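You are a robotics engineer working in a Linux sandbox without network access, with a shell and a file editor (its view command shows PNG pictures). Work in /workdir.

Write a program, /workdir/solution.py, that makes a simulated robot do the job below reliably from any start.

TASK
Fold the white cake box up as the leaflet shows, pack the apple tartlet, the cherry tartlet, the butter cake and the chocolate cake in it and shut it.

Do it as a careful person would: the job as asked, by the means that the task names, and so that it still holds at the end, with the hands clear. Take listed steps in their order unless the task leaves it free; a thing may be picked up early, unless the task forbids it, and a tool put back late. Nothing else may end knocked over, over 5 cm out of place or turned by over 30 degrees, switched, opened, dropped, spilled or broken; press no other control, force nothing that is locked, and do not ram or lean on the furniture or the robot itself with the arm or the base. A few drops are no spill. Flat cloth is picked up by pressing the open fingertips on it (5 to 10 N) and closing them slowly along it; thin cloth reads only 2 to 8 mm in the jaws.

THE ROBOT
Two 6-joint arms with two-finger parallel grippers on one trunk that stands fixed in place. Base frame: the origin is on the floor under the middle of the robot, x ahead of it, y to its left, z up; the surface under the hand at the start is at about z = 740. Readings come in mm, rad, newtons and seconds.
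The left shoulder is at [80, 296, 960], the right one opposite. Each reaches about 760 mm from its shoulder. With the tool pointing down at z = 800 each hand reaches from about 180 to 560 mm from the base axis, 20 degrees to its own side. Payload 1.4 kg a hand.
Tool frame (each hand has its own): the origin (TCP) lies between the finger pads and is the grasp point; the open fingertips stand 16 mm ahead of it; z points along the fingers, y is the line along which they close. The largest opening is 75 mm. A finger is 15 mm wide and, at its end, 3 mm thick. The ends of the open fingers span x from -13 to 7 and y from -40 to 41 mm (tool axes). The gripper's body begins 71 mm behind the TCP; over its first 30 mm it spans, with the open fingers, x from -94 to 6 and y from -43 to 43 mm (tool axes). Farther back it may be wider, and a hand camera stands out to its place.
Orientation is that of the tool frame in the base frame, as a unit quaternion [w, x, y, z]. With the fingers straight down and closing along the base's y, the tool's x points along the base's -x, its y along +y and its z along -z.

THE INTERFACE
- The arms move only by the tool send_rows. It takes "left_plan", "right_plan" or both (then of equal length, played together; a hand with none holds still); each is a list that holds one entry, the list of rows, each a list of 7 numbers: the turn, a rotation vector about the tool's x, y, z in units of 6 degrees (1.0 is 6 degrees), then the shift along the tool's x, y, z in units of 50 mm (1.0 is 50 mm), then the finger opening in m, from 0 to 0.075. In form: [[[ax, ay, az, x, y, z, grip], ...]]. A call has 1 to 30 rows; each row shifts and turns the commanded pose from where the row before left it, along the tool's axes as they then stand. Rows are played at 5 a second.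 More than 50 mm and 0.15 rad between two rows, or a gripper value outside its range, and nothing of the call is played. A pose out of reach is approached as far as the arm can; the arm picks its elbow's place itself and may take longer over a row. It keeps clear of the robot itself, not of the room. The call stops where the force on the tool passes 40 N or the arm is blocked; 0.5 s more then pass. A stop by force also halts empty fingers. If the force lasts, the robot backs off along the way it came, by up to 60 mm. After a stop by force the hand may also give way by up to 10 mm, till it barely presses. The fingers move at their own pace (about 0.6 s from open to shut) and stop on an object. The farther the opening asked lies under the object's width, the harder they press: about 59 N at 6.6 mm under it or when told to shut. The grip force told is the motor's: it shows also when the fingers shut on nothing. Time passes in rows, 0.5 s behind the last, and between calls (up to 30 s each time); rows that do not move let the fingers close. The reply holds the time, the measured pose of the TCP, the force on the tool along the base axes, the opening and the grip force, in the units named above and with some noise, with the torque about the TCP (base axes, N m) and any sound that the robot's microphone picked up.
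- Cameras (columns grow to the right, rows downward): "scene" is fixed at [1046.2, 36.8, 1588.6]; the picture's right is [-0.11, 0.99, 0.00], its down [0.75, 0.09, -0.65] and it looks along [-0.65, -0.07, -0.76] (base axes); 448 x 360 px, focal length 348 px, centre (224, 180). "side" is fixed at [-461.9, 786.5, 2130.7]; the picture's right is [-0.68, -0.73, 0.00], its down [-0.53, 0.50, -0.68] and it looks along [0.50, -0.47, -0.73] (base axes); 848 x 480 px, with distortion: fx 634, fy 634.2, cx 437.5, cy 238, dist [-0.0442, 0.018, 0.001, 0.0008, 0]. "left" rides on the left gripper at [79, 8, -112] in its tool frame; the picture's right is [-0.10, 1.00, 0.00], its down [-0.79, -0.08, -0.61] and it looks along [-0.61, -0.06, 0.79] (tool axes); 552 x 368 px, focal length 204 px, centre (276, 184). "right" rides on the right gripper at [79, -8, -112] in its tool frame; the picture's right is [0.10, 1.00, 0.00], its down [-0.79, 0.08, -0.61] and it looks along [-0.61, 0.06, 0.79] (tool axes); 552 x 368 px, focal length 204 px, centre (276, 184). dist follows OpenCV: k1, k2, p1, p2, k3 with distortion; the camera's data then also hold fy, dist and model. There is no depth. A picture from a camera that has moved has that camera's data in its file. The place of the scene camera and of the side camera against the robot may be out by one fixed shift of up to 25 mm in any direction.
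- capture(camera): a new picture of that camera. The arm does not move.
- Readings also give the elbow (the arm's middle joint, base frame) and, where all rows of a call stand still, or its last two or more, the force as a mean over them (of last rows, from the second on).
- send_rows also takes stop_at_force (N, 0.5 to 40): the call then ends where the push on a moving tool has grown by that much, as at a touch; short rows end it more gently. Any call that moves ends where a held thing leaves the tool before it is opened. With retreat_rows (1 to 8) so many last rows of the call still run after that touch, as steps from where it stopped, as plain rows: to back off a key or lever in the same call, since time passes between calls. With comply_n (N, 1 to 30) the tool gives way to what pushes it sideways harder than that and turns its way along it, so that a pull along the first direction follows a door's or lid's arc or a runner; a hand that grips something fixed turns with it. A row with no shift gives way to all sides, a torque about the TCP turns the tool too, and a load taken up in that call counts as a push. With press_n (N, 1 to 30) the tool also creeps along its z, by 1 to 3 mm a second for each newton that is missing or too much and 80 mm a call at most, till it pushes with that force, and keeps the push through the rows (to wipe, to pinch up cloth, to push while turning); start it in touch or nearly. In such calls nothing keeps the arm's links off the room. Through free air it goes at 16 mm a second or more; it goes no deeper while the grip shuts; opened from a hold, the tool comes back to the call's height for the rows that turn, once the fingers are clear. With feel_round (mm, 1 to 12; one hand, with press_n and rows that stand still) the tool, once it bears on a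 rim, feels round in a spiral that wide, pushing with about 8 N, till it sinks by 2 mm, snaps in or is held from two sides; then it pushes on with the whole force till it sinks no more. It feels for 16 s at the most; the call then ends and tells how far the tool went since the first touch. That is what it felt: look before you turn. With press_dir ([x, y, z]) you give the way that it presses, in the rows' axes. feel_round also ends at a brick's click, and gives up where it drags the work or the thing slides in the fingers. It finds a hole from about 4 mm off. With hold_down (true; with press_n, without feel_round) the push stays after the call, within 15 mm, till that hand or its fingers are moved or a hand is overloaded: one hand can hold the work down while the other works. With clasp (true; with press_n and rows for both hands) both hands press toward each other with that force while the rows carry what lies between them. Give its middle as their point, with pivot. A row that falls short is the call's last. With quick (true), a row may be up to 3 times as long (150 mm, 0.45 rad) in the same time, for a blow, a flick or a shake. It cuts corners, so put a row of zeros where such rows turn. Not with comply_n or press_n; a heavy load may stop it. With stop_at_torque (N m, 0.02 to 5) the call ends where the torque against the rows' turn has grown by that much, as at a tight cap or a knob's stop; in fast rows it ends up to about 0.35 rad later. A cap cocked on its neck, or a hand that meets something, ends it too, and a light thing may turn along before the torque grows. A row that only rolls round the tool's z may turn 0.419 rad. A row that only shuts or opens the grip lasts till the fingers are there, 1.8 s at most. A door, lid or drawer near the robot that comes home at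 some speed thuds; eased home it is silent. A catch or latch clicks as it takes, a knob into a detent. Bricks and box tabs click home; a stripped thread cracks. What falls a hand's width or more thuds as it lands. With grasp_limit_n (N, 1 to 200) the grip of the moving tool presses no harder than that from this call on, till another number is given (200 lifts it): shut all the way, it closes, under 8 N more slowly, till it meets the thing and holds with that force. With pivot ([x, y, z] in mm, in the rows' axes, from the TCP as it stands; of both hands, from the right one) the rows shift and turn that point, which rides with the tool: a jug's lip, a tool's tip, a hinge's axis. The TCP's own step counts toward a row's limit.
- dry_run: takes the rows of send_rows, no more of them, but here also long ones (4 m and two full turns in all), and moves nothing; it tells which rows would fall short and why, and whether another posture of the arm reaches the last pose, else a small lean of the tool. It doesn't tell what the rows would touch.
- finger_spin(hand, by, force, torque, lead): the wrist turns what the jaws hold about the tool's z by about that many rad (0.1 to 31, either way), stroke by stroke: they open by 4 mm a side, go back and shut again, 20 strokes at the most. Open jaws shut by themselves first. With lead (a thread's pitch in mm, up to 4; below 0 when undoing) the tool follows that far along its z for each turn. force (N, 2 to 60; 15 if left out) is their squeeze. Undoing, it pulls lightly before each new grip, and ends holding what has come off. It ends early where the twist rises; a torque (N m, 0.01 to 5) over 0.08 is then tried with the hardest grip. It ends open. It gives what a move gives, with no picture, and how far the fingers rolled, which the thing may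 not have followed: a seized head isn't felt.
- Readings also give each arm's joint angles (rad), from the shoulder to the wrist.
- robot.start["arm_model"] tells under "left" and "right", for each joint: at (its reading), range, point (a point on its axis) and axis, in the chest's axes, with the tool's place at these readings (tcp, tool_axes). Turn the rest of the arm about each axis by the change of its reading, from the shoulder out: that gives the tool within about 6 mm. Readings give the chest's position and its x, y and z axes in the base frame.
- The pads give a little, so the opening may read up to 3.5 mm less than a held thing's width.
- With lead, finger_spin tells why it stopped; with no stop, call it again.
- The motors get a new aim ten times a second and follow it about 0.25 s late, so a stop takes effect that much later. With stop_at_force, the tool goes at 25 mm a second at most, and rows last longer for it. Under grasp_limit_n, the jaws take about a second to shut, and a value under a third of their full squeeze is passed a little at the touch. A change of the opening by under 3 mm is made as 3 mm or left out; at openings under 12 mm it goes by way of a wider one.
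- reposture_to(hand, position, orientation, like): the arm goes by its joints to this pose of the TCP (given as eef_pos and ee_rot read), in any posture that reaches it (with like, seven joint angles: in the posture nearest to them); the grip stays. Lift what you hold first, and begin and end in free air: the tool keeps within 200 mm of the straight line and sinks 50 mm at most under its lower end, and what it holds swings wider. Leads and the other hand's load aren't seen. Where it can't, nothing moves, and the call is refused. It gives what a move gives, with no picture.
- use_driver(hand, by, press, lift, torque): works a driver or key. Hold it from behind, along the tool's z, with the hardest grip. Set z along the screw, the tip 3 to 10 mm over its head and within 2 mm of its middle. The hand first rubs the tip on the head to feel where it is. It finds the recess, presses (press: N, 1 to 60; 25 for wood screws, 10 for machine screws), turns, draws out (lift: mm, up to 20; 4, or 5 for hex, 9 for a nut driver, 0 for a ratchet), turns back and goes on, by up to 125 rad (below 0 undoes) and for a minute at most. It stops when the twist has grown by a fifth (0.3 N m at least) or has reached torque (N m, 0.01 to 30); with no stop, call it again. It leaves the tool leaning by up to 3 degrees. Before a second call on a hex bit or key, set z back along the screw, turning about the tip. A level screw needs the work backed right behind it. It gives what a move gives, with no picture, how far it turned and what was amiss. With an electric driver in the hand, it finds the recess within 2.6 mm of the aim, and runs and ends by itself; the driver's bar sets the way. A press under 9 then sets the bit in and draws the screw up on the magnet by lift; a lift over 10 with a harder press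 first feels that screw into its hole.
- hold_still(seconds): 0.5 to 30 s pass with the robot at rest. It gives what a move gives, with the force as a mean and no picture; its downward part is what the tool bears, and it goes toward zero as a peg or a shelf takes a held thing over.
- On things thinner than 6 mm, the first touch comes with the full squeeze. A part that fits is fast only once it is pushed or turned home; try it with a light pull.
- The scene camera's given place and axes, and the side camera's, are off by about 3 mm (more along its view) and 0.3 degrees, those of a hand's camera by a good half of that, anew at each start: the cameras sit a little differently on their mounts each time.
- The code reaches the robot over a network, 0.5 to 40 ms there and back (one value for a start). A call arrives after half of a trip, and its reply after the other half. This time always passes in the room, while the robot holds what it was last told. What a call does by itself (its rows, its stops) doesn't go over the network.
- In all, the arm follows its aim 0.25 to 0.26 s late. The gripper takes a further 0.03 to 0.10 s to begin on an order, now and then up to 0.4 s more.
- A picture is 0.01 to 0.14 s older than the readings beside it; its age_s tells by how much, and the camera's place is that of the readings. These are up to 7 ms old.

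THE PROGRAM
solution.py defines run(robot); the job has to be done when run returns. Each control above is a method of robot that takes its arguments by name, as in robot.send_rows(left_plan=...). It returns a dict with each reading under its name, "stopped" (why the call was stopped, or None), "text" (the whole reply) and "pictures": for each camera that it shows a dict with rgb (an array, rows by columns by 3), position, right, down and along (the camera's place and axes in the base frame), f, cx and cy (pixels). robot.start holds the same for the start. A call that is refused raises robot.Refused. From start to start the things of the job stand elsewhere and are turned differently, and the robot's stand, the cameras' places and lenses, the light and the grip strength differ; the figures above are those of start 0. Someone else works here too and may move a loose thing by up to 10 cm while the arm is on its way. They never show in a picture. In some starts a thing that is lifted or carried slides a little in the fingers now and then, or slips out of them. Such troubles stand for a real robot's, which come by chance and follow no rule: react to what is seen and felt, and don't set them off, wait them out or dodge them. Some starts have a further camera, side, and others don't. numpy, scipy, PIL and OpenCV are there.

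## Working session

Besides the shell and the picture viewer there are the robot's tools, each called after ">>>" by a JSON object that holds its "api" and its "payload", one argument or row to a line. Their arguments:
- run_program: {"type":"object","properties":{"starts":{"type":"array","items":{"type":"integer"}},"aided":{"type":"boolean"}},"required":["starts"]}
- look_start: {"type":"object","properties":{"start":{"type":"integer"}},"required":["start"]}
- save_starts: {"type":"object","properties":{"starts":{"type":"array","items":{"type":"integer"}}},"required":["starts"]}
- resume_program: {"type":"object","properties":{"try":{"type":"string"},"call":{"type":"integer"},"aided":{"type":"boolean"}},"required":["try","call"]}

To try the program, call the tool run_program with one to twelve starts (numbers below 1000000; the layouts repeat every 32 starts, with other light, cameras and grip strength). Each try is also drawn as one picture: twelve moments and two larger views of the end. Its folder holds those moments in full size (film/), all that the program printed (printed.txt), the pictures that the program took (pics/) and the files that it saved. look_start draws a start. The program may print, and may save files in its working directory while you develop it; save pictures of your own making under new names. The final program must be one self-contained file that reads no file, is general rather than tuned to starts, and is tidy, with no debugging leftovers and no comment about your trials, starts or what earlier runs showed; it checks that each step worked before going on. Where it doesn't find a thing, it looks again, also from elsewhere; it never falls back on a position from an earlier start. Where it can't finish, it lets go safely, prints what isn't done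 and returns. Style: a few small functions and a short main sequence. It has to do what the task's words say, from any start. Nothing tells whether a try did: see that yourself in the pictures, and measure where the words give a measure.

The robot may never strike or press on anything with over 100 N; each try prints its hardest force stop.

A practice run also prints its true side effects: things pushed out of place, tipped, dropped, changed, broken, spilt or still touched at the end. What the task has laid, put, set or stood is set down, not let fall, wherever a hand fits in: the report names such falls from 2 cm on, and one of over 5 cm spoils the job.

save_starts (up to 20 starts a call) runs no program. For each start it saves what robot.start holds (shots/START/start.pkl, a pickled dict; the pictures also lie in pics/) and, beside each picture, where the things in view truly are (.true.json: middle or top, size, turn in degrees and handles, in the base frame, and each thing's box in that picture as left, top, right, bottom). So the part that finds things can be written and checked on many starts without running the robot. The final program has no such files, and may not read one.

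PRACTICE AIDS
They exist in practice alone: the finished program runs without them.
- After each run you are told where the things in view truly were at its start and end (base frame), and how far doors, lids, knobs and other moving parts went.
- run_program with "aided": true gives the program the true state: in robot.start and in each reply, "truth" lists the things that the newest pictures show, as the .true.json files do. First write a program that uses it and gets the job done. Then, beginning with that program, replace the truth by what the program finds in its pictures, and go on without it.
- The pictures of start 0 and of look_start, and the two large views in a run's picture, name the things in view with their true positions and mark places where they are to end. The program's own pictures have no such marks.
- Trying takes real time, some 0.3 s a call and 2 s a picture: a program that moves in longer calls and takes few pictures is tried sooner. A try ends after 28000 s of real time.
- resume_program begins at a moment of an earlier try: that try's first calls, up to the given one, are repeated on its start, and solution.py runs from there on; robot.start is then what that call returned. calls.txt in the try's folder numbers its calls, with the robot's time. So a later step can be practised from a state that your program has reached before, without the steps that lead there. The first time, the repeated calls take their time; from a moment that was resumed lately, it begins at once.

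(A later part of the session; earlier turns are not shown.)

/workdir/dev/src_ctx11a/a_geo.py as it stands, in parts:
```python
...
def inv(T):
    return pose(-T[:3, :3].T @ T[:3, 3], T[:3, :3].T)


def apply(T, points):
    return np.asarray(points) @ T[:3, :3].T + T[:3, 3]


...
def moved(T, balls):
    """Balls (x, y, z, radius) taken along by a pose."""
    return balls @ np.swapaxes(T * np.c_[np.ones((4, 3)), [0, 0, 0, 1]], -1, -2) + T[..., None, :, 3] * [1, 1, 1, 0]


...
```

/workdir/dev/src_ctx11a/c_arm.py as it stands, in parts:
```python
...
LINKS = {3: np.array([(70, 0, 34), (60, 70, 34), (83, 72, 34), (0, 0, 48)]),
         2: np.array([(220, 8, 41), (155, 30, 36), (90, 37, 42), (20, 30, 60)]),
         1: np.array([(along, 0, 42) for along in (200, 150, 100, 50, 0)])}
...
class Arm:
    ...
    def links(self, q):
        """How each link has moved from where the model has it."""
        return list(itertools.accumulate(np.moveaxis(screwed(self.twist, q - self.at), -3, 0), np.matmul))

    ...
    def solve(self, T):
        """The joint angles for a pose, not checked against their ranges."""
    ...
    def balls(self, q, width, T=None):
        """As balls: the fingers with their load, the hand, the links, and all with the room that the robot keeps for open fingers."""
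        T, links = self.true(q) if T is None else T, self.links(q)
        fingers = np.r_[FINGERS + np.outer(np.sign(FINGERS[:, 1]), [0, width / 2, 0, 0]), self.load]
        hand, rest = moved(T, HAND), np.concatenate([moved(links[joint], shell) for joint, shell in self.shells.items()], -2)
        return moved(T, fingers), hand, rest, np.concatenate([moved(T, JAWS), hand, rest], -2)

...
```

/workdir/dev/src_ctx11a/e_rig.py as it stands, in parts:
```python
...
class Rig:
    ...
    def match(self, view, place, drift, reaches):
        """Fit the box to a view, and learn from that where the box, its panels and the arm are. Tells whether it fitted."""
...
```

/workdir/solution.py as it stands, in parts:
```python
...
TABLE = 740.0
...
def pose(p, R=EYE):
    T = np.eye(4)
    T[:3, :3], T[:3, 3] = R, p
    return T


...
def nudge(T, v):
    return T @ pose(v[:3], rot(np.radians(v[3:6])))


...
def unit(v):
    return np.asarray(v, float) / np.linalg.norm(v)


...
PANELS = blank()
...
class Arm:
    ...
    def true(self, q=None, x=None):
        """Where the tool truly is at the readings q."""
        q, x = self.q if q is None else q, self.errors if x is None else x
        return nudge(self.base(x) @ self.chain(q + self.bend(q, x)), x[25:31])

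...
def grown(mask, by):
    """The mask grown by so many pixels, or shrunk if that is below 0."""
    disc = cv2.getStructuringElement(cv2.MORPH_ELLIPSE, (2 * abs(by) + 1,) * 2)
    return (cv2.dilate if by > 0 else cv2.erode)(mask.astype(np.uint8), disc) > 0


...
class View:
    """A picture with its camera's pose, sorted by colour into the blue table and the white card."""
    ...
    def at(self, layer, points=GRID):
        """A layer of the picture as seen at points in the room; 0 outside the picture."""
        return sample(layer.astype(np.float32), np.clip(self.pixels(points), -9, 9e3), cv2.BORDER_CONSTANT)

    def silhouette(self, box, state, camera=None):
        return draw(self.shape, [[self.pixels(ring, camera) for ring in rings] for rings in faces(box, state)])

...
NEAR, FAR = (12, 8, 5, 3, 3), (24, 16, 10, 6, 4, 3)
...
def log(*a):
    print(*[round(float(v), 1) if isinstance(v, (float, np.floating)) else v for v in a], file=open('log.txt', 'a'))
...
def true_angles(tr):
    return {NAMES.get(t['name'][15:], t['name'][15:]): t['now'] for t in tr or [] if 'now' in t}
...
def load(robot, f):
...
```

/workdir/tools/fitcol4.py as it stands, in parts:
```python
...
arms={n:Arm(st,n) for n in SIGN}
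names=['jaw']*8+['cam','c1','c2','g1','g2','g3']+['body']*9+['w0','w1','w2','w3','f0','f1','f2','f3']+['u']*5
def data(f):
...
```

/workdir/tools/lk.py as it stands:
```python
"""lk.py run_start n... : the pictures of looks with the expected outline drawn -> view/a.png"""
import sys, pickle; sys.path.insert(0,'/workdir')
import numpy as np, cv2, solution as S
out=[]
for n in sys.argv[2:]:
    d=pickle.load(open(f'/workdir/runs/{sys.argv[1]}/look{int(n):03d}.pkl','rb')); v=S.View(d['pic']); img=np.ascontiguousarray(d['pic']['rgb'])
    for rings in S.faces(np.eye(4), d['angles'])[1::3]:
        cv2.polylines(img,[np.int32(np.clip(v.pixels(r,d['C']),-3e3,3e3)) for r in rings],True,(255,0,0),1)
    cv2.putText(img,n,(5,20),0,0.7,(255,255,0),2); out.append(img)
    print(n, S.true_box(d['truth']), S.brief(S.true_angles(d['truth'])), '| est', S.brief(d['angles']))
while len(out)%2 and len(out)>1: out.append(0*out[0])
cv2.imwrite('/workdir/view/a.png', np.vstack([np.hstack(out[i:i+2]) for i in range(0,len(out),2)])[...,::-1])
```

```bash
cd /workdir && cat > tools/ckeval.py <<'EOF'
import sys; sys.path.insert(0,'/workdir')
from solution import *
import glob
def cakes(self, around, r=24.5, w=0.35, deep=18, thr=0.3):
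    steps = np.arange(-80, 81) * 1.5
    grid, near = around + np.stack(np.meshgrid(steps, steps, [0]), -1)[:, :, 0], steps[60:101] + 1j * steps[60:101, None]
    ring, disc = np.exp(2j * np.angle(near) - (np.abs(near) - r) ** 2 / 4), np.abs(near) < 21
    over = lambda layer, kernel: cv2.filter2D(np.float32(layer), -1, kernel / np.abs(ring).sum(), borderType=cv2.BORDER_CONSTANT)
    def rim(depth, arc):
        light = np.log(self.at(self.rgb, grid - depth * Z) + 12)
        slope = (cv2.Sobel(light, -1, 1, 0) + 1j * cv2.Sobel(light, -1, 0, 1)) ** 2
        edge = slope.sum(2) / (np.abs(slope).sum(2) + 0.3)
        return over(edge.real, arc.real) + over(edge.imag, arc.imag)
    front = (near * complex(*(self.pose[:3, 3] - around)[:2]).conjugate()).real > 0
    fit = (1 - w) * rim(0, ring) + 2 * w * rim(deep, ring * front)
    rgb = self.at(self.rgb, grid)
    warm, green = (over(layer, disc * np.abs(ring).sum() / disc.sum()) for layer in (rgb[..., 0] > 1.2 * rgb[..., 2], rgb[..., 1]))
    peaks = (fit > thr) & (warm > 0.6) & (fit == cv2.dilate(fit, np.ones((25, 25))))
    return list(zip(fit[peaks], green[peaks], grid[peaks]))
if __name__=='__main__':
  D=[]
  for f in sorted(glob.glob('/workdir/runs/053_*/cake*.pkl')):
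    d=pickle.load(open(f,'rb')); v=View(d['pic']); v.pose=d['pose']; D.append((f,d,v))
  print(len(D))
  for kw in eval(sys.argv[1]):
    R=collections.defaultdict(list); false=[]; miss=0
    for f,d,v in D:
        found=cakes(v,d['top'],**kw); tr=[t for t in d['truth'] or [] if t['name'].endswith(('tartlet','cake'))]
        close=v.pose[2,3]<TABLE+200; u=unit((v.pose[:3,3]-d['top'])[:2]); used=set()
        for t in tr:
            c=np.array(t['centre'])
            ds=[np.linalg.norm((p-c)[:2]) for _,_,p in found]
            if ds and min(ds)<28: used.add(int(np.argmin(ds)))
            if np.linalg.norm((c-d['top'])[:2])>(25 if close else 90): continue
            if not ds or min(ds)>28: miss+=1; continue
            s,g,p=found[int(np.argmin(ds))]; e=(p-c)[:2]
            R[close,t['name'][:4]].append((s,e@u,e[0]*u[1]-e[1]*u[0]))
        false+=[round(float(found[k][0]),2) for k in range(len(found)) if k not in used]
    print(kw,'miss',miss,'false',sorted(false)[::-1][:8])
    for k,v in sorted(R.items()):
        v=np.array(v); print('  ',k,len(v),'score',(100*np.percentile(v[:,0],[0,50])).round(),'toward',np.percentile(v[:,1],[0,10,50,90,100]),'side',v[:,2].std().round(1))
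EOF
python3 tools/ckeval.py "[dict(r=25,w=0),dict(r=24.5,w=0.35),dict(r=24,w=0.35,deep=15),dict(r=23.5,w=0.3)]"; python3 - <<'EOF'
import json,glob,collections
c=collections.Counter()
for f in glob.glob('/workdir/shots/*/pics/*.true.json'):
    for t in json.load(open(f))['things']:
        if t['name'].endswith(('tartlet','cake')): c[t['name'],tuple(t['size'])]+=1
print(c)
EOF
```

```text
129
{'r': 25, 'w': 0} miss 0 false [0.48, 0.39, 0.38, 0.36, 0.36, 0.35, 0.35, 0.35]
   (np.False_, 'appl') 23 score [52. 64.] toward [-1.7 -0.7  2.2  6.8 13.4] side 5.0
   (np.False_, 'butt') 23 score [55. 69.] toward [-1.7  0.2  5.  11.9 22.5] side 4.4
   (np.False_, 'cher') 23 score [46. 58.] toward [-5.1 -0.5  2.2  5.9 12.7] side 3.8
   (np.False_, 'choc') 23 score [56. 86.] toward [-3.4 -0.8  4.2 13.  21.5] side 3.4
   (np.True_, 'appl') 10 score [53. 61.] toward [-4.4 -2.3  3.6  7.9 14.7] side 2.7
   (np.True_, 'butt') 27 score [45. 57.] toward [ 2.7  6.4 17.9 21.8 23.6] side 4.3
   (np.True_, 'cher') 9 score [53. 63.] toward [-3.2 -1.2  1.8  9.9 16.2] side 3.0
   (np.True_, 'choc') 10 score [57. 70.] toward [ 0.7  1.9  9.7 17.6 24.8] side 3.7
{'r': 24.5, 'w': 0.35} miss 0 false [0.4, 0.4, 0.39, 0.39, 0.39, 0.37, 0.37, 0.37]
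   (np.False_, 'appl') 23 score [46. 58.] toward [-3.2 -1.5  1.9  6.8 13.4] side 4.5
   (np.False_, 'butt') 23 score [40. 66.] toward [-5.8 -0.3  4.3 13.1 22.5] side 4.0
   (np.False_, 'cher') 23 score [45. 58.] toward [-3.6 -1.2  2.2  6.9 12.7] side 3.9
   (np.False_, 'choc') 23 score [57. 83.] toward [-2.6 -1.1  3.2 11.6 21.5] side 3.6
   (np.True_, 'appl') 10 score [56. 62.] toward [-5.2 -3.4  1.3  7.9 14.7] side 2.5
   (np.True_, 'butt') 27 score [53. 59.] toward [ 0.2  1.4  7.7 13.  18.6] side 3.9
   (np.True_, 'cher') 9 score [60. 66.] toward [-3.1 -1.2  1.8  9.2 16.2] side 3.1
   (np.True_, 'choc') 10 score [64. 72.] toward [-2.4 -0.3  5.7 13.3 21.5] side 3.9
{'r': 24, 'w': 0.35, 'deep': 15} miss 0 false [0.41, 0.4, 0.4, 0.39, 0.39, 0.39, 0.38, 0.38]
   (np.False_, 'appl') 23 score [45. 57.] toward [-1.7 -0.9  1.9  8.3 13.4] side 4.5
   (np.False_, 'butt') 23 score [38. 65.] toward [-4.8 -0.8  4.6 12.6 22.9] side 3.9
   (np.False_, 'cher') 23 score [42. 57.] toward [-2.4 -1.5  2.2  7.  12.7] side 4.1
   (np.False_, 'choc') 23 score [60. 83.] toward [-4.4 -2.5  2.1 10.4 21.5] side 3.5
   (np.True_, 'appl') 10 score [55. 61.] toward [-5.2 -2.5  2.2  8.  16.4] side 3.2
   (np.True_, 'butt') 27 score [53. 62.] toward [ 0.3  1.4  8.3 13.7 20. ] side 3.8
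   (np.True_, 'cher') 9 score [57. 65.] toward [-3.1 -0.1  3.2  9.2 16.2] side 3.1
   (np.True_, 'choc') 10 score [73. 77.] toward [-2.4 -0.3  5.4 10.5 20.1] side 3.8
{'r': 23.5, 'w': 0.3} miss 0 false [0.4, 0.39, 0.38, 0.38, 0.37, 0.37, 0.36, 0.36]
   (np.False_, 'appl') 23 score [42. 56.] toward [-3.3 -1.   2.   8.3 13.6] side 4.4
   (np.False_, 'butt') 23 score [40. 64.] toward [-1.7  0.1  5.1 12.2 22.5] side 4.2
   (np.False_, 'cher') 23 score [41. 55.] toward [-6.7 -1.6  2.2  6.2 11.2] side 4.3
   (np.False_, 'choc') 23 score [62. 83.] toward [-3.4 -2.1  2.3 10.4 21.5] side 3.5
   (np.True_, 'appl') 10 score [51. 58.] toward [-5.2 -3.4  1.8  8.  16.4] side 2.8
   (np.True_, 'butt') 27 score [50. 60.] toward [ 0.3  1.4  7.7 13.6 18.6] side 3.8
   (np.True_, 'cher') 9 score [57. 62.] toward [-3.1 -1.3  1.8  9.2 16.2] side 2.9
   (np.True_, 'choc') 10 score [74. 79.] toward [-2.4 -1.4  4.7 10.5 20.1] side 3.8
Counter({('apple tartlet', (52.0, 52.0, 18.0)): 208, ('cherry tartlet', (52.0, 52.0, 18.0)): 208, ('butter cake', (50.0, 50.0, 19.0)): 208, ('chocolate cake', (50.0, 50.0, 19.0)): 208})
```

```bash
cd /workdir && for s in 1 6 8 9 10 11 13; do echo == $s; awk '/plan shut/{p=1} p' runs/053_start$s/log.txt | python3 -c "
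import sys,re
for l in sys.stdin:
    m=re.match(r' \d+ (cupped|touch|flap|out|home|shut)(.*?)off \[(.*?)\].*? F \[(.*?)\].*\| \[(.*?)\](.*)',l)
    if m:
        a=dict(re.findall(r'(\w+)=([-\d.]+)',m[6])); o=m[3].split(); F=m[4].split(); b=m[5].split()
        print(f\"{m[1][:2]} {float(a.get('bac',0)):.0f}/{float(a.get('lid',0)):.0f}/{float(a.get('fla',0)):.0f}\"+(f' o{float(o[1]):.0f},{float(o[2]):.0f} F{float(F[1]):.0f},{float(F[2]):.0f}' if m[1]=='flap' else f' @{b[1]}'),end=' | ')
print()
"; done
```

```text
== 1
cu 90/57/60 @9. | to 90/54/60 @3. | fl 90/59/62 o3,-2 F-1,3 | fl 90/63/67 o0,-2 F-0,1 | fl 87/70/74 o1,-4 F-3,2 | fl 85/74/82 o2,-4 F-3,4 | fl 85/76/89 o3,1 F-4,2 | fl 86/78/86 o3,8 F-6,2 | fl 87/89/90 o3,5 F-6,2 | ou 87/92/88 @7. | ho 87/94/84 @7. | sh 87/94/84 @8. | 
== 6
cu 91/59/58 @1. | to 90/59/58 @0. | fl 90/59/61 o-1,0 F-1,2 | fl 89/61/70 o0,1 F-0,2 | fl 88/65/78 o2,-0 F-2,3 | fl 86/68/86 o2,-2 F-3,2 | fl 84/71/94 o4,1 F-4,1 | fl 86/77/95 o5,4 F-4,1 | fl 87/86/91 o4,4 F-3,2 | ou 87/87/91 @7. | ho 87/94/84 @7. | sh 87/94/84 @7. | 
== 8
cu 90/60/59 @-1. | to 90/59/59 @-3. | fl 90/60/61 o-0,-0 F-1,2 | fl 90/64/70 o-1,-5 F-1,1 | fl 90/65/80 o0,-3 F-3,2 | fl 89/67/92 o2,-1 F-4,1 | fl 85/74/90 o4,2 F-6,4 | fl 86/78/87 o3,8 F-5,2 | fl 87/86/91 o2,3 F-4,2 | ou 87/89/89 @1. | ho 87/94/84 @1. | sh 87/94/84 @1. | 
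== 9
cu 91/57/61 @3. | to 91/56/61 @1. | fl 91/57/65 o-2,-1 F-1,1 | fl 90/59/79 o1,-2 F-2,1 | fl 89/62/87 o1,-3 F-2,1 | fl 88/66/95 o4,-1 F-2,1 | fl 85/73/98 o4,1 F-3,1 | fl 86/78/105 o5,2 F-4,0 | fl 86/84/102 o3,4 F-3,1 | ou 87/88/90 @3. | ho 87/94/84 @3. | sh 87/94/84 @4. | 
== 10
cu 91/60/59 @10. | to 90/58/59 @6. | fl 90/60/62 o-1,-1 F-1,1 | fl 90/61/72 o-1,-1 F-1,2 | fl 90/63/83 o0,-3 F-2,1 | fl 87/69/93 o3,-3 F-2,1 | fl 85/75/96 o3,-1 F-5,1 | fl 86/79/89 o5,6 F-6,2 | fl 87/84/92 o4,6 F-3,1 | ou 87/89/89 @12. | ho 87/94/84 @12. | sh 87/94/84 @13. | 
== 11
cu 90/59/60 @7. | to 90/59/60 @7. | fl 90/60/61 o-3,-0 F-1,1 | fl 90/60/70 o-2,0 F-2,2 | fl 90/61/81 o-0,-0 F-2,2 | fl 90/62/95 o2,-1 F-3,3 | fl 88/66/102 o3,2 F-4,1 | fl 85/76/103 o5,3 F-4,1 | fl 86/84/103 o3,3 F-4,2 | ou 87/86/91 @9. | ho 87/94/86 @9. | sh 87/94/84 @9. | 
== 13
cu 91/57/61 @11. | to 91/57/61 @11. | fl 91/58/67 o-1,-3 F-0,1 | fl 90/59/75 o-0,-2 F-2,1 | fl 90/61/88 o1,-3 F-2,1 | fl 90/64/99 o3,-2 F-3,1 | fl 85/71/102 o5,2 F-3,1 | fl 86/78/106 o5,3 F-5,1 | fl 87/85/103 o2,2 F-3,1 | ou 87/86/91 @11. | ho 88/94/85 @11. | sh 87/94/85 @11. | 
```

```bash
cd /workdir && cat > tools/fitcol5.py <<'EOF'
import sys; sys.path.insert(0,'/workdir/tools'); sys.path.insert(0,'/workdir')
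from fitcol4 import *
from scipy.optimize import least_squares
pairs=data('/workdir/runs/056_start20/probe.pkl')[0]; n1=len(pairs); pairs+=data('/workdir/runs/032_start20/probe.pkl')[0]
print(n1,len(pairs))
# where, in the forearm's frame (along, out, across), is the nearest ball surface of the other arm?
rows=[]
for a,A,b,B,w in pairs:
    qa,qb=a.solve(A),b.solve(B)
    P,Q=a.balls(qa,0,A)[3],b.balls(qb,0,B)[3]
    D=cdist(P[:,:3],Q[:,:3])-P[:,3:]-Q[:,3]; i,j=np.unravel_index(D.argmin(),D.shape)
    for (arm,q,k,S,o,O) in ((a,qa,i,P,j,Q),(b,qb,j,Q,i,P)):
        if names[k][0] in 'fu' and D.min()>8:
            along=unit(arm.point[3]-arm.point[2]); F=arm.links(q)[2]@pose(arm.point[2],np.c_[along,np.cross(along,arm.axis[2]),arm.axis[2]])
            p=O[o,:3]+O[o,3]*unit(S[k,:3]-O[o,:3])
            rows.append((round(D.min()),arm.name[0],names[k],names[o],apply(inv(F),p).round()))
for r in sorted(rows,key=lambda r:-r[0])[:60]: print(*r)
print(np.linalg.norm(np.diff(arms['left'].point,axis=0),axis=1))
EOF
python3 tools/fitcol5.py | column -c 200
```

```text
bash: column: command not found
Exception ignored on flushing sys.stdout:
BrokenPipeError: [Errno 32] Broken pipe
```

```bash
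cd /workdir && python3 tools/fitcol5.py | tr -s ' ' | paste - - - 
```

```text
736 1201	40 l f2 f3 [ 97. 118. 5.]	40 r f3 f2 [ 67. -27. 67.]
35 l f3 f0 [47. 94. 66.]	35 r f0 f3 [194. -33. 59.]	34 r f3 w1 [50. 60. 83.]
32 r f3 w2 [50. 70. 77.]	31 l f2 w2 [ 88. 58. -70.]	31 l f3 w2 [ 60. 57. -78.]
31 l f3 w2 [ 45. 50. -85.]	31 r f3 jaw [53. 64. 77.]	31 l f2 w2 [ 89. 43. -72.]
30 l f3 w2 [ 60. 47. -79.]	30 r f2 w2 [87. 33. 72.]	30 l f3 w2 [ 63. 36. -79.]
30 l f3 w2 [ 56. 64. -75.]	30 l f3 w2 [ 55. 51. -80.]	30 l f3 jaw [ 61. 38. -79.]
30 l f3 jaw [ 46. 19. -85.]	29 r f2 w2 [95. 57. 67.]	29 l f2 w2 [ 91. 43. -71.]
29 l f3 w2 [ 62. 33. -78.]	29 r f2 w2 [89. 48. 70.]	29 r f3 jaw [64. 60. 72.]
28 l f3 w2 [ 59. 59. -74.]	28 l f3 w2 [ 46. 37. -83.]	28 l f3 w1 [ 63. 16. -75.]
28 l f3 w2 [ 47. 39. -83.]	28 r f3 w2 [45. 49. 82.]	28 r f3 w2 [56. 52. 77.]
28 r f3 w2 [56. 53. 77.]	28 l f3 w2 [ 43. 67. -77.]	28 l f3 w2 [ 48. 81. -65.]
28 r f3 w2 [54. 75. 68.]	27 r f2 w1 [90. 26. 68.]	27 l f3 w1 [ 51. 20. -81.]
27 l f2 w2 [ 93. 30. -68.]	27 r f2 w2 [92. 33. 69.]	27 r f2 w2 [87. 49. 68.]
26 r f2 w2 [86. 41. 68.]	26 l f3 w2 [ 57. 75. -63.]	26 l f3 w2 [ 50. 47. -79.]
26 l f3 w2 [ 59. 34. -76.]	26 r f3 w1 [47. 46. 80.]	26 l f3 w1 [ 61. 18. -75.]
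26 r f3 w2 [34. 47. 83.]	26 r f2 w2 [88. 39. 68.]	25 r f3 w2 [49. 47. 78.]
25 r f3 w2 [61. 40. 74.]	25 l f3 w2 [ 51. 30. -79.]	25 r f3 w1 [54. 14. 76.]
24 l f3 w1 [ 54. 26. -77.]	24 r f3 w2 [50. 30. 79.]	24 l f2 w2 [ 95. 37. -65.]
24 l f3 w2 [ 33. 43. -82.]	23 l f2 w2 [ 89. 10. -59.]	23 r f3 w2 [62. 16. 70.]
23 l f2 w2 [ 86. 69. -57.]	22 l f3 w2 [ 48. 15. -75.]	22 l f2 w1 [ 89. 19. -62.]
22 r f2 w1 [95. 19. 61.]	[ 45.5 264. 252.2 74. 35.3]	
```

```bash
cd /workdir && cat > tools/fitcol6.py <<'EOF'
import sys; sys.path.insert(0,'/workdir/tools'); sys.path.insert(0,'/workdir')
from fitcol4 import *
from scipy.optimize import minimize
pairs=data('/workdir/runs/056_start20/probe.pkl')[0]+data('/workdir/runs/032_start20/probe.pkl')[0]
fi=[k for k,n in enumerate(names) if n[0]=='f']; rest=[k for k in range(len(names)) if k not in fi]
def frame(arm,q):
    along=unit(arm.point[3]-arm.point[2]); return arm.links(q)[2]@pose(arm.point[2],np.c_[along,np.cross(along,arm.axis[2]),arm.axis[2]])
P=[];Q=[];FA=[];FB=[]
for a,A,b,B,w in pairs:
    qa,qb=a.solve(A),b.solve(B); P.append(a.balls(qa,0,A)[3][rest]); Q.append(b.balls(qb,0,B)[3][rest]); FA.append(frame(a,qa)); FB.append(frame(b,qb))
P,Q,FA,FB=map(np.array,(P,Q,FA,FB))
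dist=lambda U,V:(np.linalg.norm(U[:,:,None,:3]-V[:,None,:,:3],axis=-1)-U[:,:,None,3]-V[:,None,:,3]).min((1,2))
base=dist(P,Q)
def D(x):
    x=np.reshape(x,(-1,3)); b=np.c_[x[:,:2],0*x[:,0],x[:,2]]; U,V=moved(FA,b),moved(FB,b)
    return np.min([base,dist(U,Q),dist(P,V),dist(U,V)],0)
loss=lambda x:(lambda d:np.mean(np.maximum(d-7,0)**2*4+np.maximum(-d,0)**2*0.3))(D(x))
x0=LINKS[2].astype(float).ravel(); print(np.percentile(D(x0),[0,5,25,50,75,90,98,100]),np.percentile(base,[0,5,50]))
for x in ([220,8,41,155,30,40,60,40,70,10,20,55],[220,8,41,160,30,40,110,35,50,50,40,70]):
    r=minimize(loss,x,method='Powell',options=dict(maxfev=2500)); x=r.x.round(); print(x.reshape(-1,3).tolist(),round(r.fun,1),np.percentile(D(x),[0,5,25,50,75,90,98,100]))
EOF
python3 tools/fitcol6.py
```

```text
[-41.5 -20.1  -7.1  -2.    2.7  13.1  28.1  39.9] [-41.5 -20.1  -0.2]
[[211.0, 11.0, 37.0], [156.0, 26.0, 29.0], [28.0, 44.0, 79.0], [-1.0, -1.0, 54.0]] 22.9 [-41.5 -20.1  -7.2  -2.2   1.7   4.6   8.3  12.2]
[[212.0, 11.0, 38.0], [156.0, 26.0, 29.0], [36.0, 35.0, 50.0], [28.0, 44.0, 79.0]] 23.0 [-41.5 -20.1  -7.2  -2.2   1.7   4.5   8.2  12.3]
```

```bash
cd /workdir && tools/V 053_start12 023 115 170 | grep -v "felt\|edge\| top " | cut -c1-190 | head -50
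```

```text
(no output)
```

```bash
cd /workdir && tools/V 053_start9 382 490 200 | cut -c1-220 | head -70
```

```text
plan move [414 -2 -51.] [400 -25 -40.]
 look386 137 178 304 [3.5 -0.7 -0.3 -0.1 -0.4 0.1] 
 389 pinched off [0.9 2.4 0.6] [0.4 0.3 -0.4] F [0 -0.3 0.8] w 2.1 57.3 | [417 -7 742 -51 0.] fro=21.0 lbe=92.1 lfe=86.4 ls=90.0 rbe=91.5 rfe=90.1 rs=87.9
 look392 139 171 299 [1.8 -1.2 -1.2 -0 -0.2 0.1] 
 393 moved off [-0.1 0.7 -0.8] [-0.1 -0.1 -0.2] F [1 2 -1.5] w 33.9 0.1 | [401 -27 742 -40 0.] fro=20.8 lfe=86.4 ls=89.9 rbe=91.5 rfe=90.1 rs=85.1
plan roll the front wall over ('right', 3.8) ('left', (5.6))
 look397 45 60 196 [-1.3 -0 1.1 -0.3 0.1 -0.2] BELIED
TROUBLE the box is not as expected
 look402 198 212 276 [-3.6 0.1 0.5 -0 0.3 -0.2] fro:28~4/21 top:0~8/1 inn:0~8/0 
 look404 255 267 274 [1.3 -0.8 -1.2 0.1 -0 0.2] fro:24~2/21 top:-3~6/1 inn:-2~6/0 
 look410 218 248 296 [1.5 0.4 1.2 0.1 -0.2 0.1] fro:23~2/21 top:-2~6/1 inn:0~6/0 
 look412 186 188 222 [0.8 -2.6 -2.7 -0.1 0.1 -0.3] top:-2~6/1 inn:0~6/0 
survey [400.1 -23.8 -40 ] [401 -27 742 -40 0.] low 2 tall 3
STEP close_front tabs 940.2
plan roll the front wall over ('right', 3.8) ('left', (5.6))
 look418 66 68 198 [-0.3 -1 0.6 -0.2 0.2 0.1] top:-2~4/1 inn:1~5/0 BELIED
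TROUBLE the box is not as expected
 look424 205 220 267 [-0.9 0 -0.6 -0.1 -0 -0 ] rs:90~1/85 fro:22~2/21 top:-3~6/1 inn:-0~6/0 
 look427 118 124 139 [0.4 -0.6 -1.2 -0 -0.1 0.2] top:-4~5/1 inn:-2~5/0 
 look432 239 266 318 [1.1 0.1 0.8 0 -0.1 0 ] fro:23~2/21 top:-2~6/1 inn:1~6/0 
 look434 214 218 247 [0.7 -2.2 -2 -0 0.2 -0.2] top:-2~6/1 inn:1~6/0 
survey [400.2 -23.6 -40 ] [401 -27 742 -40 0.] low 2 tall 3
STEP close_front tabs 990.8
plan roll the front wall over ('right', 3.8) ('left', (5.6))
 look439 47 58 189 [-0.3 -0.6 0.3 -0.1 0.1 0 ] top:-2~4/0 inn:2~5/0 
 look442 87 99 129 [1.4 0.6 0 0.1 -0.2 0.2] top:-2~3/1 inn:4~3/0 
 443 behind off [1.4 -1.1 -0.9] [-0.3 0.5 -0.4] F [0.8 -0.3 0.9] w 12.3 0.0 | [401 -27 741 -40 0.] fro=20.8 lbe=92.0 lfe=86.4 ls=89.9 rbe=91.5 rs=85.1
 446 rolled off [3.8 1 -3.8] [-0 -0.4 -0.1] F [0.7 3.7 4.4] w 49.2 1.4 | [401 -26 741 -40 0.] fro=86.9 inn=26.3 lbe=92.0 lfe=89.4 ls=89.5 rbe=91.5 rfe=90.2 rs=90.1 top=93.3
 448 down off [2.7 2.3 -2.1] [0.3 -0.2 -0 ] F [0.7 -4 3.8] w 36.0 1.4 | [401 -26 741 -40 0.] fro=88.3 inn=47.1 lbe=92.0 lfe=89.5 ls=90.2 rbe=91.5 rfe=89.5 rs=90.1 top=96.9
 450 squeezed off [3.4 3.1 -0.3] [0.4 -0.6 -0.1] F [1.2 1 -0.3] w 8.7 37.2 | [401 -26 741 -40 0.] fro=89.9 inn=108.1 lbe=92.0 lfe=89.6 ls=90.2 rbe=91.5 rfe=89.6 rs=88.4 top=72.2
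 452 ratchet off [3.4 0.8 -1.1] [0.1 -0.6 -0.1] F [0.1 2.2 -0.1] w 8.4 57.9 | [401 -26 741 -40 0.] fro=89.7 inn=103.6 lbe=92.0 lfe=89.6 ls=90.2 rbe=91.5 rfe=89.6 rs=88.6 top=76.8
 454 ratchet off [4 1.1 -0.8] [0.2 -0.6 -0.3] F [0.1 2 -0.3] w 8.4 58.1 | [401 -26 741 -40 0.] fro=89.7 inn=102.4 lbe=92.0 lfe=89.6 ls=90.1 rbe=91.5 rfe=89.6 rs=88.7 top=78.1
 456 ratchet off [3.2 1 -0.8] [0.2 -0.5 0.1] F [-0.1 2 1.1] w 8.4 57.9 | [401 -26 741 -40 0.] fro=89.6 inn=101.5 lbe=92.0 lfe=89.6 ls=90.1 rbe=91.5 rfe=89.6 rs=88.7 top=79.0
 458 ratchet off [2.9 0.7 -1.2] [0.1 -0.4 0.1] F [0.5 2.2 0.3] w 8.4 58.2 | [401 -27 741 -40 0.] fro=89.6 inn=100.7 lbe=92.0 lfe=89.6 ls=90.1 rbe=91.5 rfe=89.6 rs=88.7 top=79.9
 460 ratchet off [2.8 0.3 -1.2] [0.1 -0.4 -0.1] F [1.2 1 0.4] w 8.4 57.7 | [401 -27 741 -40 0.] fro=89.6 inn=100.2 lbe=92.0 lfe=89.6 ls=90.1 rbe=91.5 rfe=89.6 rs=88.7 top=80.3 heard=click, click
 464 standing 2 off [3.8 0.3 -0.6] [-0.6 -0.1 -0.1] F [-0.9 0.9 -1.3] w 24.3 0.0 | [401 -27 742 -40 0.] fro=89.5 inn=98.9 lbe=92.0 lfe=89.6 ls=90.1 rbe=91.5 rfe=89.6 rs=88.7 top=80.1
 look465 82 94 131 [-0.8 1.4 1.8 -0 0.1 -0.1] top:90~1/80 inn:90~1/99 
STEP pry right wing 1040.7
plan move [402 -25 -40.] [340 0 -90.]
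 look470 181 210 334 [0.3 0.1 0.1 0.1 0.1 0 ] top:90~1/80 inn:90~1/99 
 473 pinched off [0.8 -1.3 -2.4] [-0.2 0.1 -0.1] F [-1.3 -2.2 2 ] w 2.1 57.6 | [401 -27 741 -40 0.] fro=89.5 inn=98.9 lbe=92.0 lfe=89.6 ls=90.1 rbe=91.5 rfe=89.6 rs=88.7 top=80.1
 look476 115 148 347 [3.8 0.9 0.2 0.1 -0.1 0.2] top:90~1/80 inn:90~1/99 
 477 moved off [0.4 -0.1 -1.9] [-0.1 -0.2 -0.3] F [-0.7 0.4 -0.2] w 34.2 0.1 | [340 -5 742 -90 0.] fro=89.5 inn=98.9 lbe=92.0 lfe=89.6 ls=90.1 rbe=91.5 rfe=89.6 rs=89.3 top=80.1
plan pry up the right wing ('left', 4.8) ('right', (0.0))
 look480 118 120 136 [0.3 -0.6 -1.4 -0.2 0.2 -0.3] 
 look483 122 125 146 [0.9 0.6 0.4 -0.1 0.1 -0.1] 
 felt -1.6
 486 edge off [3.9 -2.6 1.4] [-0.9 -0.5 0.2] F [-6.7 0.2 3.3] w 45.9 3.0 | [340 -5 742 -90 0.] lbe=92.0 ls=90.1 rbe=91.5 rfe=89.6 rs=89.3
 488 top off [11.9 -1.6 -6.6] [-0.5 -1.8 -0.4] F [-4.2 -1.8 0.8] w 45.6 1.3 | [339 -33 802 -89 45.] lbe=92.0 ls=90.1 lw=4.0 rbe=91.5 rfe=89.6 rs=89.3 rw=40.9
 492 pried off [-0 -0.4 -2.5] [-0.6 -0.3 0 ] F [-0.6 -0.3 0.4] w 45.3 0.1 | [337 -5 742 -91 0.] lbe=92.0 ls=90.1 rbe=91.5 rfe=89.6 rs=89.3 rw=9.1
 inspect right 16.2
 look495 130 141 155 [-3.6 0.7 1.7 -0 0.6 -0.4] rw:8~2/9 lw:1~1/1 
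STEP pry left wing 1104.8
plan pry up the left wing ('right', 4.8) ('left', (0.0))
 look501 102 103 130 [2.2 -0.3 0.5 0.1 0.3 -0.1] 
 look504 123 126 148 [-3.2 0.2 -1.5 -0.2 -0 0.1] 
 felt -1.4
 507 edge off [-3 -1.3 1.3] [-0.5 0.1 -0 ] F [7.7 -3.8 3.3] w 45.6 2.8 | [337 -5 742 -91 0.] lbe=92.0 lfe=89.6 ls=90.1 rbe=91.5 rs=89.3 rw=8.7
 509 top off [-5.5 -4 -12 ] [-1 0.3 0.4] F [4.6 -2.6 0.9] w 45.3 1.9 | [337 15 794 -92 37.] lbe=92.0 lfe=89.6 ls=90.1 lw=34.0 rbe=91.5 rs=89.3 rw=33.2
 513 pried off [0.4 -1 -4.9] [-0.4 -0.2 0.2] F [-0.3 -0 -1 ] w 45.0 0.0 | [337 -5 742 -91 0.] lbe=92.0 lfe=89.6 ls=90.1 lw=8.3 rbe=91.5 rs=89.3 rw=15.0
 inspect left 14.8
 look517 129 131 158 [1.2 0.2 -0.1 0 0 -0 ] rw:15~1/15 lw:7~2/8 
STEP bend right wing 1160.0
plan bend the right wing ('right', 8.5) ('left', (7.4))
 look519 122 124 137 [-1.4 -0.5 -0.5 0.1 -0.2 0.2] 
 look522 113 127 144 [-2.3 1.4 -0.3 0 0.3 -0.1] 
 felt -1.0
 525 edge off [-1.3 -0.6 2 ] [-0.3 0.7 -0 ] F [4.5 -2.2 0.6] w 45.3 1.6 | [337 -5 742 -91 0.] lbe=92.0 ls=90.1 lw=8.3 rbe=91.5 rfe=89.6 rs=89.3 rw=16.2
 at 59.0 force 4.3 lag 0.7
 at 87.0 force 4.7 lag 0.2
```

```bash
cd /workdir && grep -n "" runs/053_start12/log.txt | sed -n '10,60p' | grep -v "felt\|edge off\| top " | tools/F 150 | cut -c1-160; python3 tools/lk.py 053_start9 397 418 439
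```

```text
10:STEP pry right side 56.2
11:SAVED 024 at call 24
12:plan pry up the right side ('left', 0.0) ('right', (1.0))
13: look26 174 182 260 [3.4 -7.7 -7.4 -0 0.4 -0.3] 
14: look29 106 106 158 [0 -1.1 -0.2 0.1 -0.2 -0.4] 
18: 38 pried off [-1.5 0.6 0.1] [-0 0.2 -0.2] F [-0.5 0.3 -0.3] w 44.8 0.0 | [447 -102 742 -57 0.] rs=12.0
19: inspect right 29.2
20: look41 138 151 307 [2.7 1.2 1.3 0.1 0.2 -0.3] rs:12~2/12 ls:47~2/1 
21:STEP bend right side 97.2
22:SAVED 041 at call 41
23:plan bend the right side ('right', 9.5) ('left', (5.2))
24: look45 103 103 210 [-2 0.4 4 0 -0.5 0.1] ls:47~2/1 
25: look48 149 159 236 [-1.1 -0.1 -0.3 0 0.3 -0 ] ls:47~2/1 BELIED
26:TROUBLE the box is not as expected
27: look55 214 229 296 [2.2 1.3 0.3 0.1 -0.2 0.3] rs:5~3/12 ls:48~2/1 rfe:0~8/0 rbe:5~2/1 
28: look57 205 206 230 [-3 2.2 1.4 0 0.6 -0.4] rs:6~3/12 rfe:-1~4/0 rbe:6~2/1 
29: look62 209 212 254 [3.4 1.2 3.3 0.1 -0.2 0.1] rs:9~1/12 ls:48~2/1 rfe:-0~2/0 rbe:4~2/0 
30: look64 165 166 236 [-0.9 -1.6 -1.6 0 0 -0.1] 
31:survey [447.3 -94.2 -56.2] [448 -101 742 -57 0.] low 3 tall 2
32:STEP bend right side 173.3
33:SAVED 066 at call 66
34:plan bend the right side ('right', 12.5) ('left', (5.1))
35: look69 99 101 213 [-1.2 0.1 0.8 0.1 -0.2 -0 ] ls:48~2/1 
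36: look72 160 171 228 [1 -0.3 -0.8 0.1 0.3 0.1] ls:48~2/1 BELIED
37:TROUBLE the box is not as expected
38: look79 196 206 285 [0.9 -0.1 -0.8 0 0.3 -0.3] rs:21~6/12 ls:48~1/1 rfe:1~8/0 rbe:-3~5/1 
39: look81 208 208 229 [1.6 -0.6 -0.4 0.1 0.1 0.1] rs:15~3/12 rfe:-3~3/0 rbe:-1~2/1 
40: look86 227 232 254 [2.6 1.5 2.1 0.2 -0.1 0.1] rs:10~1/12 ls:48~1/1 rfe:-0~2/0 rbe:3~2/0 
41: look88 169 169 239 [-1.6 -0.2 -0.2 0 -0.1 -0.1] 
42:survey [447.3 -95 -56.4] [448 -101 742 -57 0.] low 3 tall 2
43:STEP bend right side 243.0
44:SAVED 090 at call 90
45:plan bend the right side ('right', 9.5) ('left', (5.1))
46:RESYNC left [0.1 -1.1 1.4 -0.9 0.5 0 ]
47: look94 102 102 213 [-1.7 0.2 1.6 0 -0.4 0 ] ls:48~1/1 
48: look97 149 156 232 [-0.7 -0.1 -0.4 0.1 0.4 -0 ] ls:48~1/1 BELIED
49:TROUBLE the box is not as expected
50: look104 211 224 276 [-1.2 -0.5 2.1 -0.1 0.4 -0.2] rs:23~6/12 ls:47~1/1 rfe:2~8/0 rbe:-2~4/0 
51: look106 139 144 302 [1.7 -0.5 -0.1 -0 0.1 -0 ] rs:15~3/12 rfe:1~2/0 rbe:-2~4/1 
52: look111 241 242 300 [1.6 -0.1 1.5 0 -0.1 0.2] rs:11~1/12 ls:47~1/1 rfe:-0~2/0 rbe:3~2/0 
53: look113 173 183 281 [-1.8 -0.8 -0.9 0.1 -0.1 -0.1] 
54:survey [447.1 -96 -56.4] [449 -101 742 -57 0.] low 3 tall 2
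55:STEP bend right side 312.1
56:SAVED 115 at call 115
57:plan bend the right side ('right', 10.5) ('left', (5.1))
58:RESYNC left [-0 1 -1.4 1.3 -0.3 0 ]
59: look119 97 98 215 [-1.7 -0.7 0.8 0.1 -0.4 0 ] ls:47~1/1 
60: look122 159 164 212 [-1.5 0.5 -0.4 -0.1 0.3 -0 ] ls:47~1/1 BELIED
397 [401. -27. 742. -40.   0.] fro=20.8 lbe=92.0 lfe=86.4 ls=89.9 rbe=91.5 rfe=90.1 rs=85.1 | est fro=22.9 lbe=91.9 lfe=89.2 ls=92.2 rbe=94.3 rfe=91.2 rs=88.2
418 [401. -27. 742. -40.   0.] fro=20.8 lbe=92.0 lfe=86.4 ls=89.9 rbe=91.5 rfe=90.1 rs=85.1 | est fro=22.7 lbe=92.0 lfe=89.2 ls=90.8 rbe=94.3 rfe=91.1 rs=89.3 top=-1.8
439 [401. -27. 742. -40.   0.] fro=20.8 lbe=92.0 lfe=86.4 ls=89.9 rbe=91.5 rfe=90.1 rs=85.1 | est fro=22.8 lbe=92.0 lfe=89.2 ls=90.0 rbe=94.3 rfe=90.9 rs=89.6 top=-2.2
```

View /workdir/view/a.png

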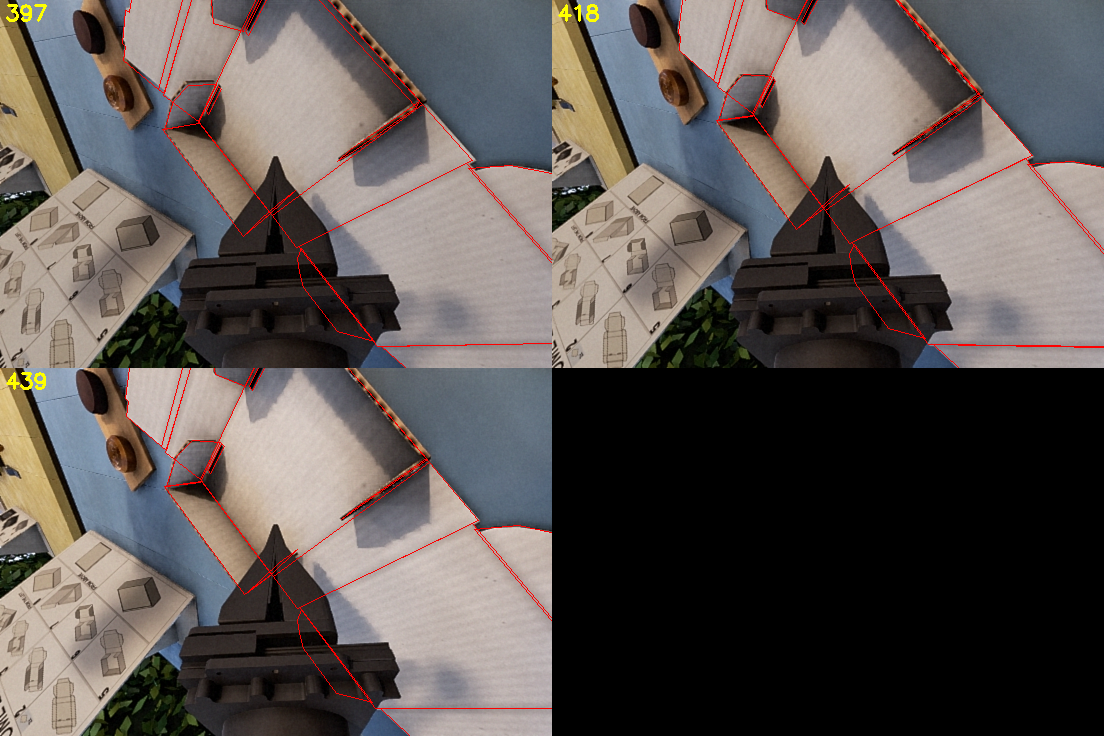

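```bash
cd /workdir && cat > tools/beleval.py <<'EOF'
import sys; sys.path.insert(0,'/workdir')
from solution import *
import glob
from multiprocessing import Pool
def one(f):
    d=pickle.load(open(f,'rb')); v=View(d['pic'])
    fit=v.fit(d['C'],d['S'],d['angles'],d['free'],NEAR)
    if not fit: return None
    C=nudge(d['C'],fit[0]); sil=v.silhouette(np.eye(4),fit[2],C); inside=grown(sil,-4); card=v.card[inside].sum()
    ta=true_angles(d['truth']); err=max([abs(fit[2].get(k,0)-a) for k,a in ta.items() if k in PANELS and k not in ('top','inner')],default=0)
    out=[]
    for t in (-0.2,-0.12,-0.06):
        tab=(v.tint>t)&(v.rgb[...,2]>60); out.append(tab[inside].sum()/(0.04*card+60))
    n,lab=cv2.connectedComponents(np.uint8(v.table)); outside=np.bincount(lab[~grown(sil,3)],minlength=n)>200; outside[0]=False
    out.append(outside[lab][inside].sum()/(0.04*card+60))
    return f[18:],round(err),np.round(out,2).tolist()
if __name__=='__main__':
    with Pool(2) as p: R=[r for r in p.map(one,sorted(glob.glob('/workdir/runs/053_*/look*.pkl'))) if r]
    print(len(R))
    for r in sorted(R,key=lambda r:-r[2][0])[:45]: print(*r)
EOF
OMP_NUM_THREADS=1 python3 tools/beleval.py | sed 's/.pkl//; s/start//; s/look//' | paste - - -
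```

```text
942	12/097 47 [2.61, 1.69, 0.07, 2.61]	12/048 46 [2.6, 1.74, 0.07, 2.6]
12/170 45 [2.33, 0.6, 0.01, 0.0]	12/146 45 [1.89, 0.14, 0.08, 0.13]	12/195 47 [1.84, 0.16, 0.11, 0.15]
12/072 47 [1.75, 0.08, 0.02, 0.21]	9/397 3 [1.4, 0.0, 0.0, 0.0]	12/122 46 [1.31, 0.03, 0.0, 0.2]
7/346 23 [1.09, 1.0, 0.94, 1.09]	9/418 3 [1.07, 0.0, 0.0, 0.0]	9/439 4 [0.99, 0.0, 0.0, 0.0]
12/106 3 [0.91, 0.84, 0.77, 0.91]	12/155 3 [0.91, 0.84, 0.77, 0.91]	3/730 61 [0.76, 0.5, 0.07, 0.62]
7/118 31 [0.76, 0.0, 0.0, 0.68]	12/057 6 [0.5, 0.45, 0.42, 0.48]	12/081 3 [0.48, 0.43, 0.39, 0.46]
12/132 2 [0.41, 0.34, 0.29, 0.4]	1/089 33 [0.4, 0.0, 0.0, 0.0]	7/182 5 [0.31, 0.3, 0.29, 0.31]
7/322 3 [0.28, 0.0, 0.0, 0.11]	7/209 22 [0.25, 0.25, 0.25, 0.25]	7/249 22 [0.23, 0.23, 0.23, 0.23]
9/712 4 [0.23, 0.05, 0.0, 0.23]	7/161 23 [0.2, 0.19, 0.18, 0.2]	7/306 22 [0.2, 0.19, 0.18, 0.2]
13/604 5 [0.19, 0.08, 0.04, 0.0]	9/602 4 [0.19, 0.0, 0.0, 0.17]	7/227 22 [0.16, 0.16, 0.16, 0.16]
8/606 10 [0.16, 0.06, 0.03, 0.0]	1/589 11 [0.15, 0.08, 0.04, 0.0]	12/179 47 [0.14, 0.1, 0.09, 0.12]
13/628 14 [0.14, 0.05, 0.02, 0.0]	9/748 5 [0.14, 0.08, 0.06, 0.0]	7/176 23 [0.13, 0.11, 0.1, 0.13]
13/116 21 [0.12, 0.11, 0.1, 0.12]	7/199 5 [0.12, 0.12, 0.11, 0.12]	7/205 4 [0.12, 0.11, 0.11, 0.12]
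10/265 5 [0.11, 0.0, 0.0, 0.11]	10/678 9 [0.11, 0.06, 0.03, 0.0]	7/195 5 [0.11, 0.01, 0.0, 0.09]
3/707 24 [0.1, 0.03, 0.01, 0.0]	7/155 22 [0.1, 0.1, 0.09, 0.1]	9/575 4 [0.1, 0.0, 0.0, 0.0]
9/608 4 [0.1, 0.0, 0.0, 0.0]		
```

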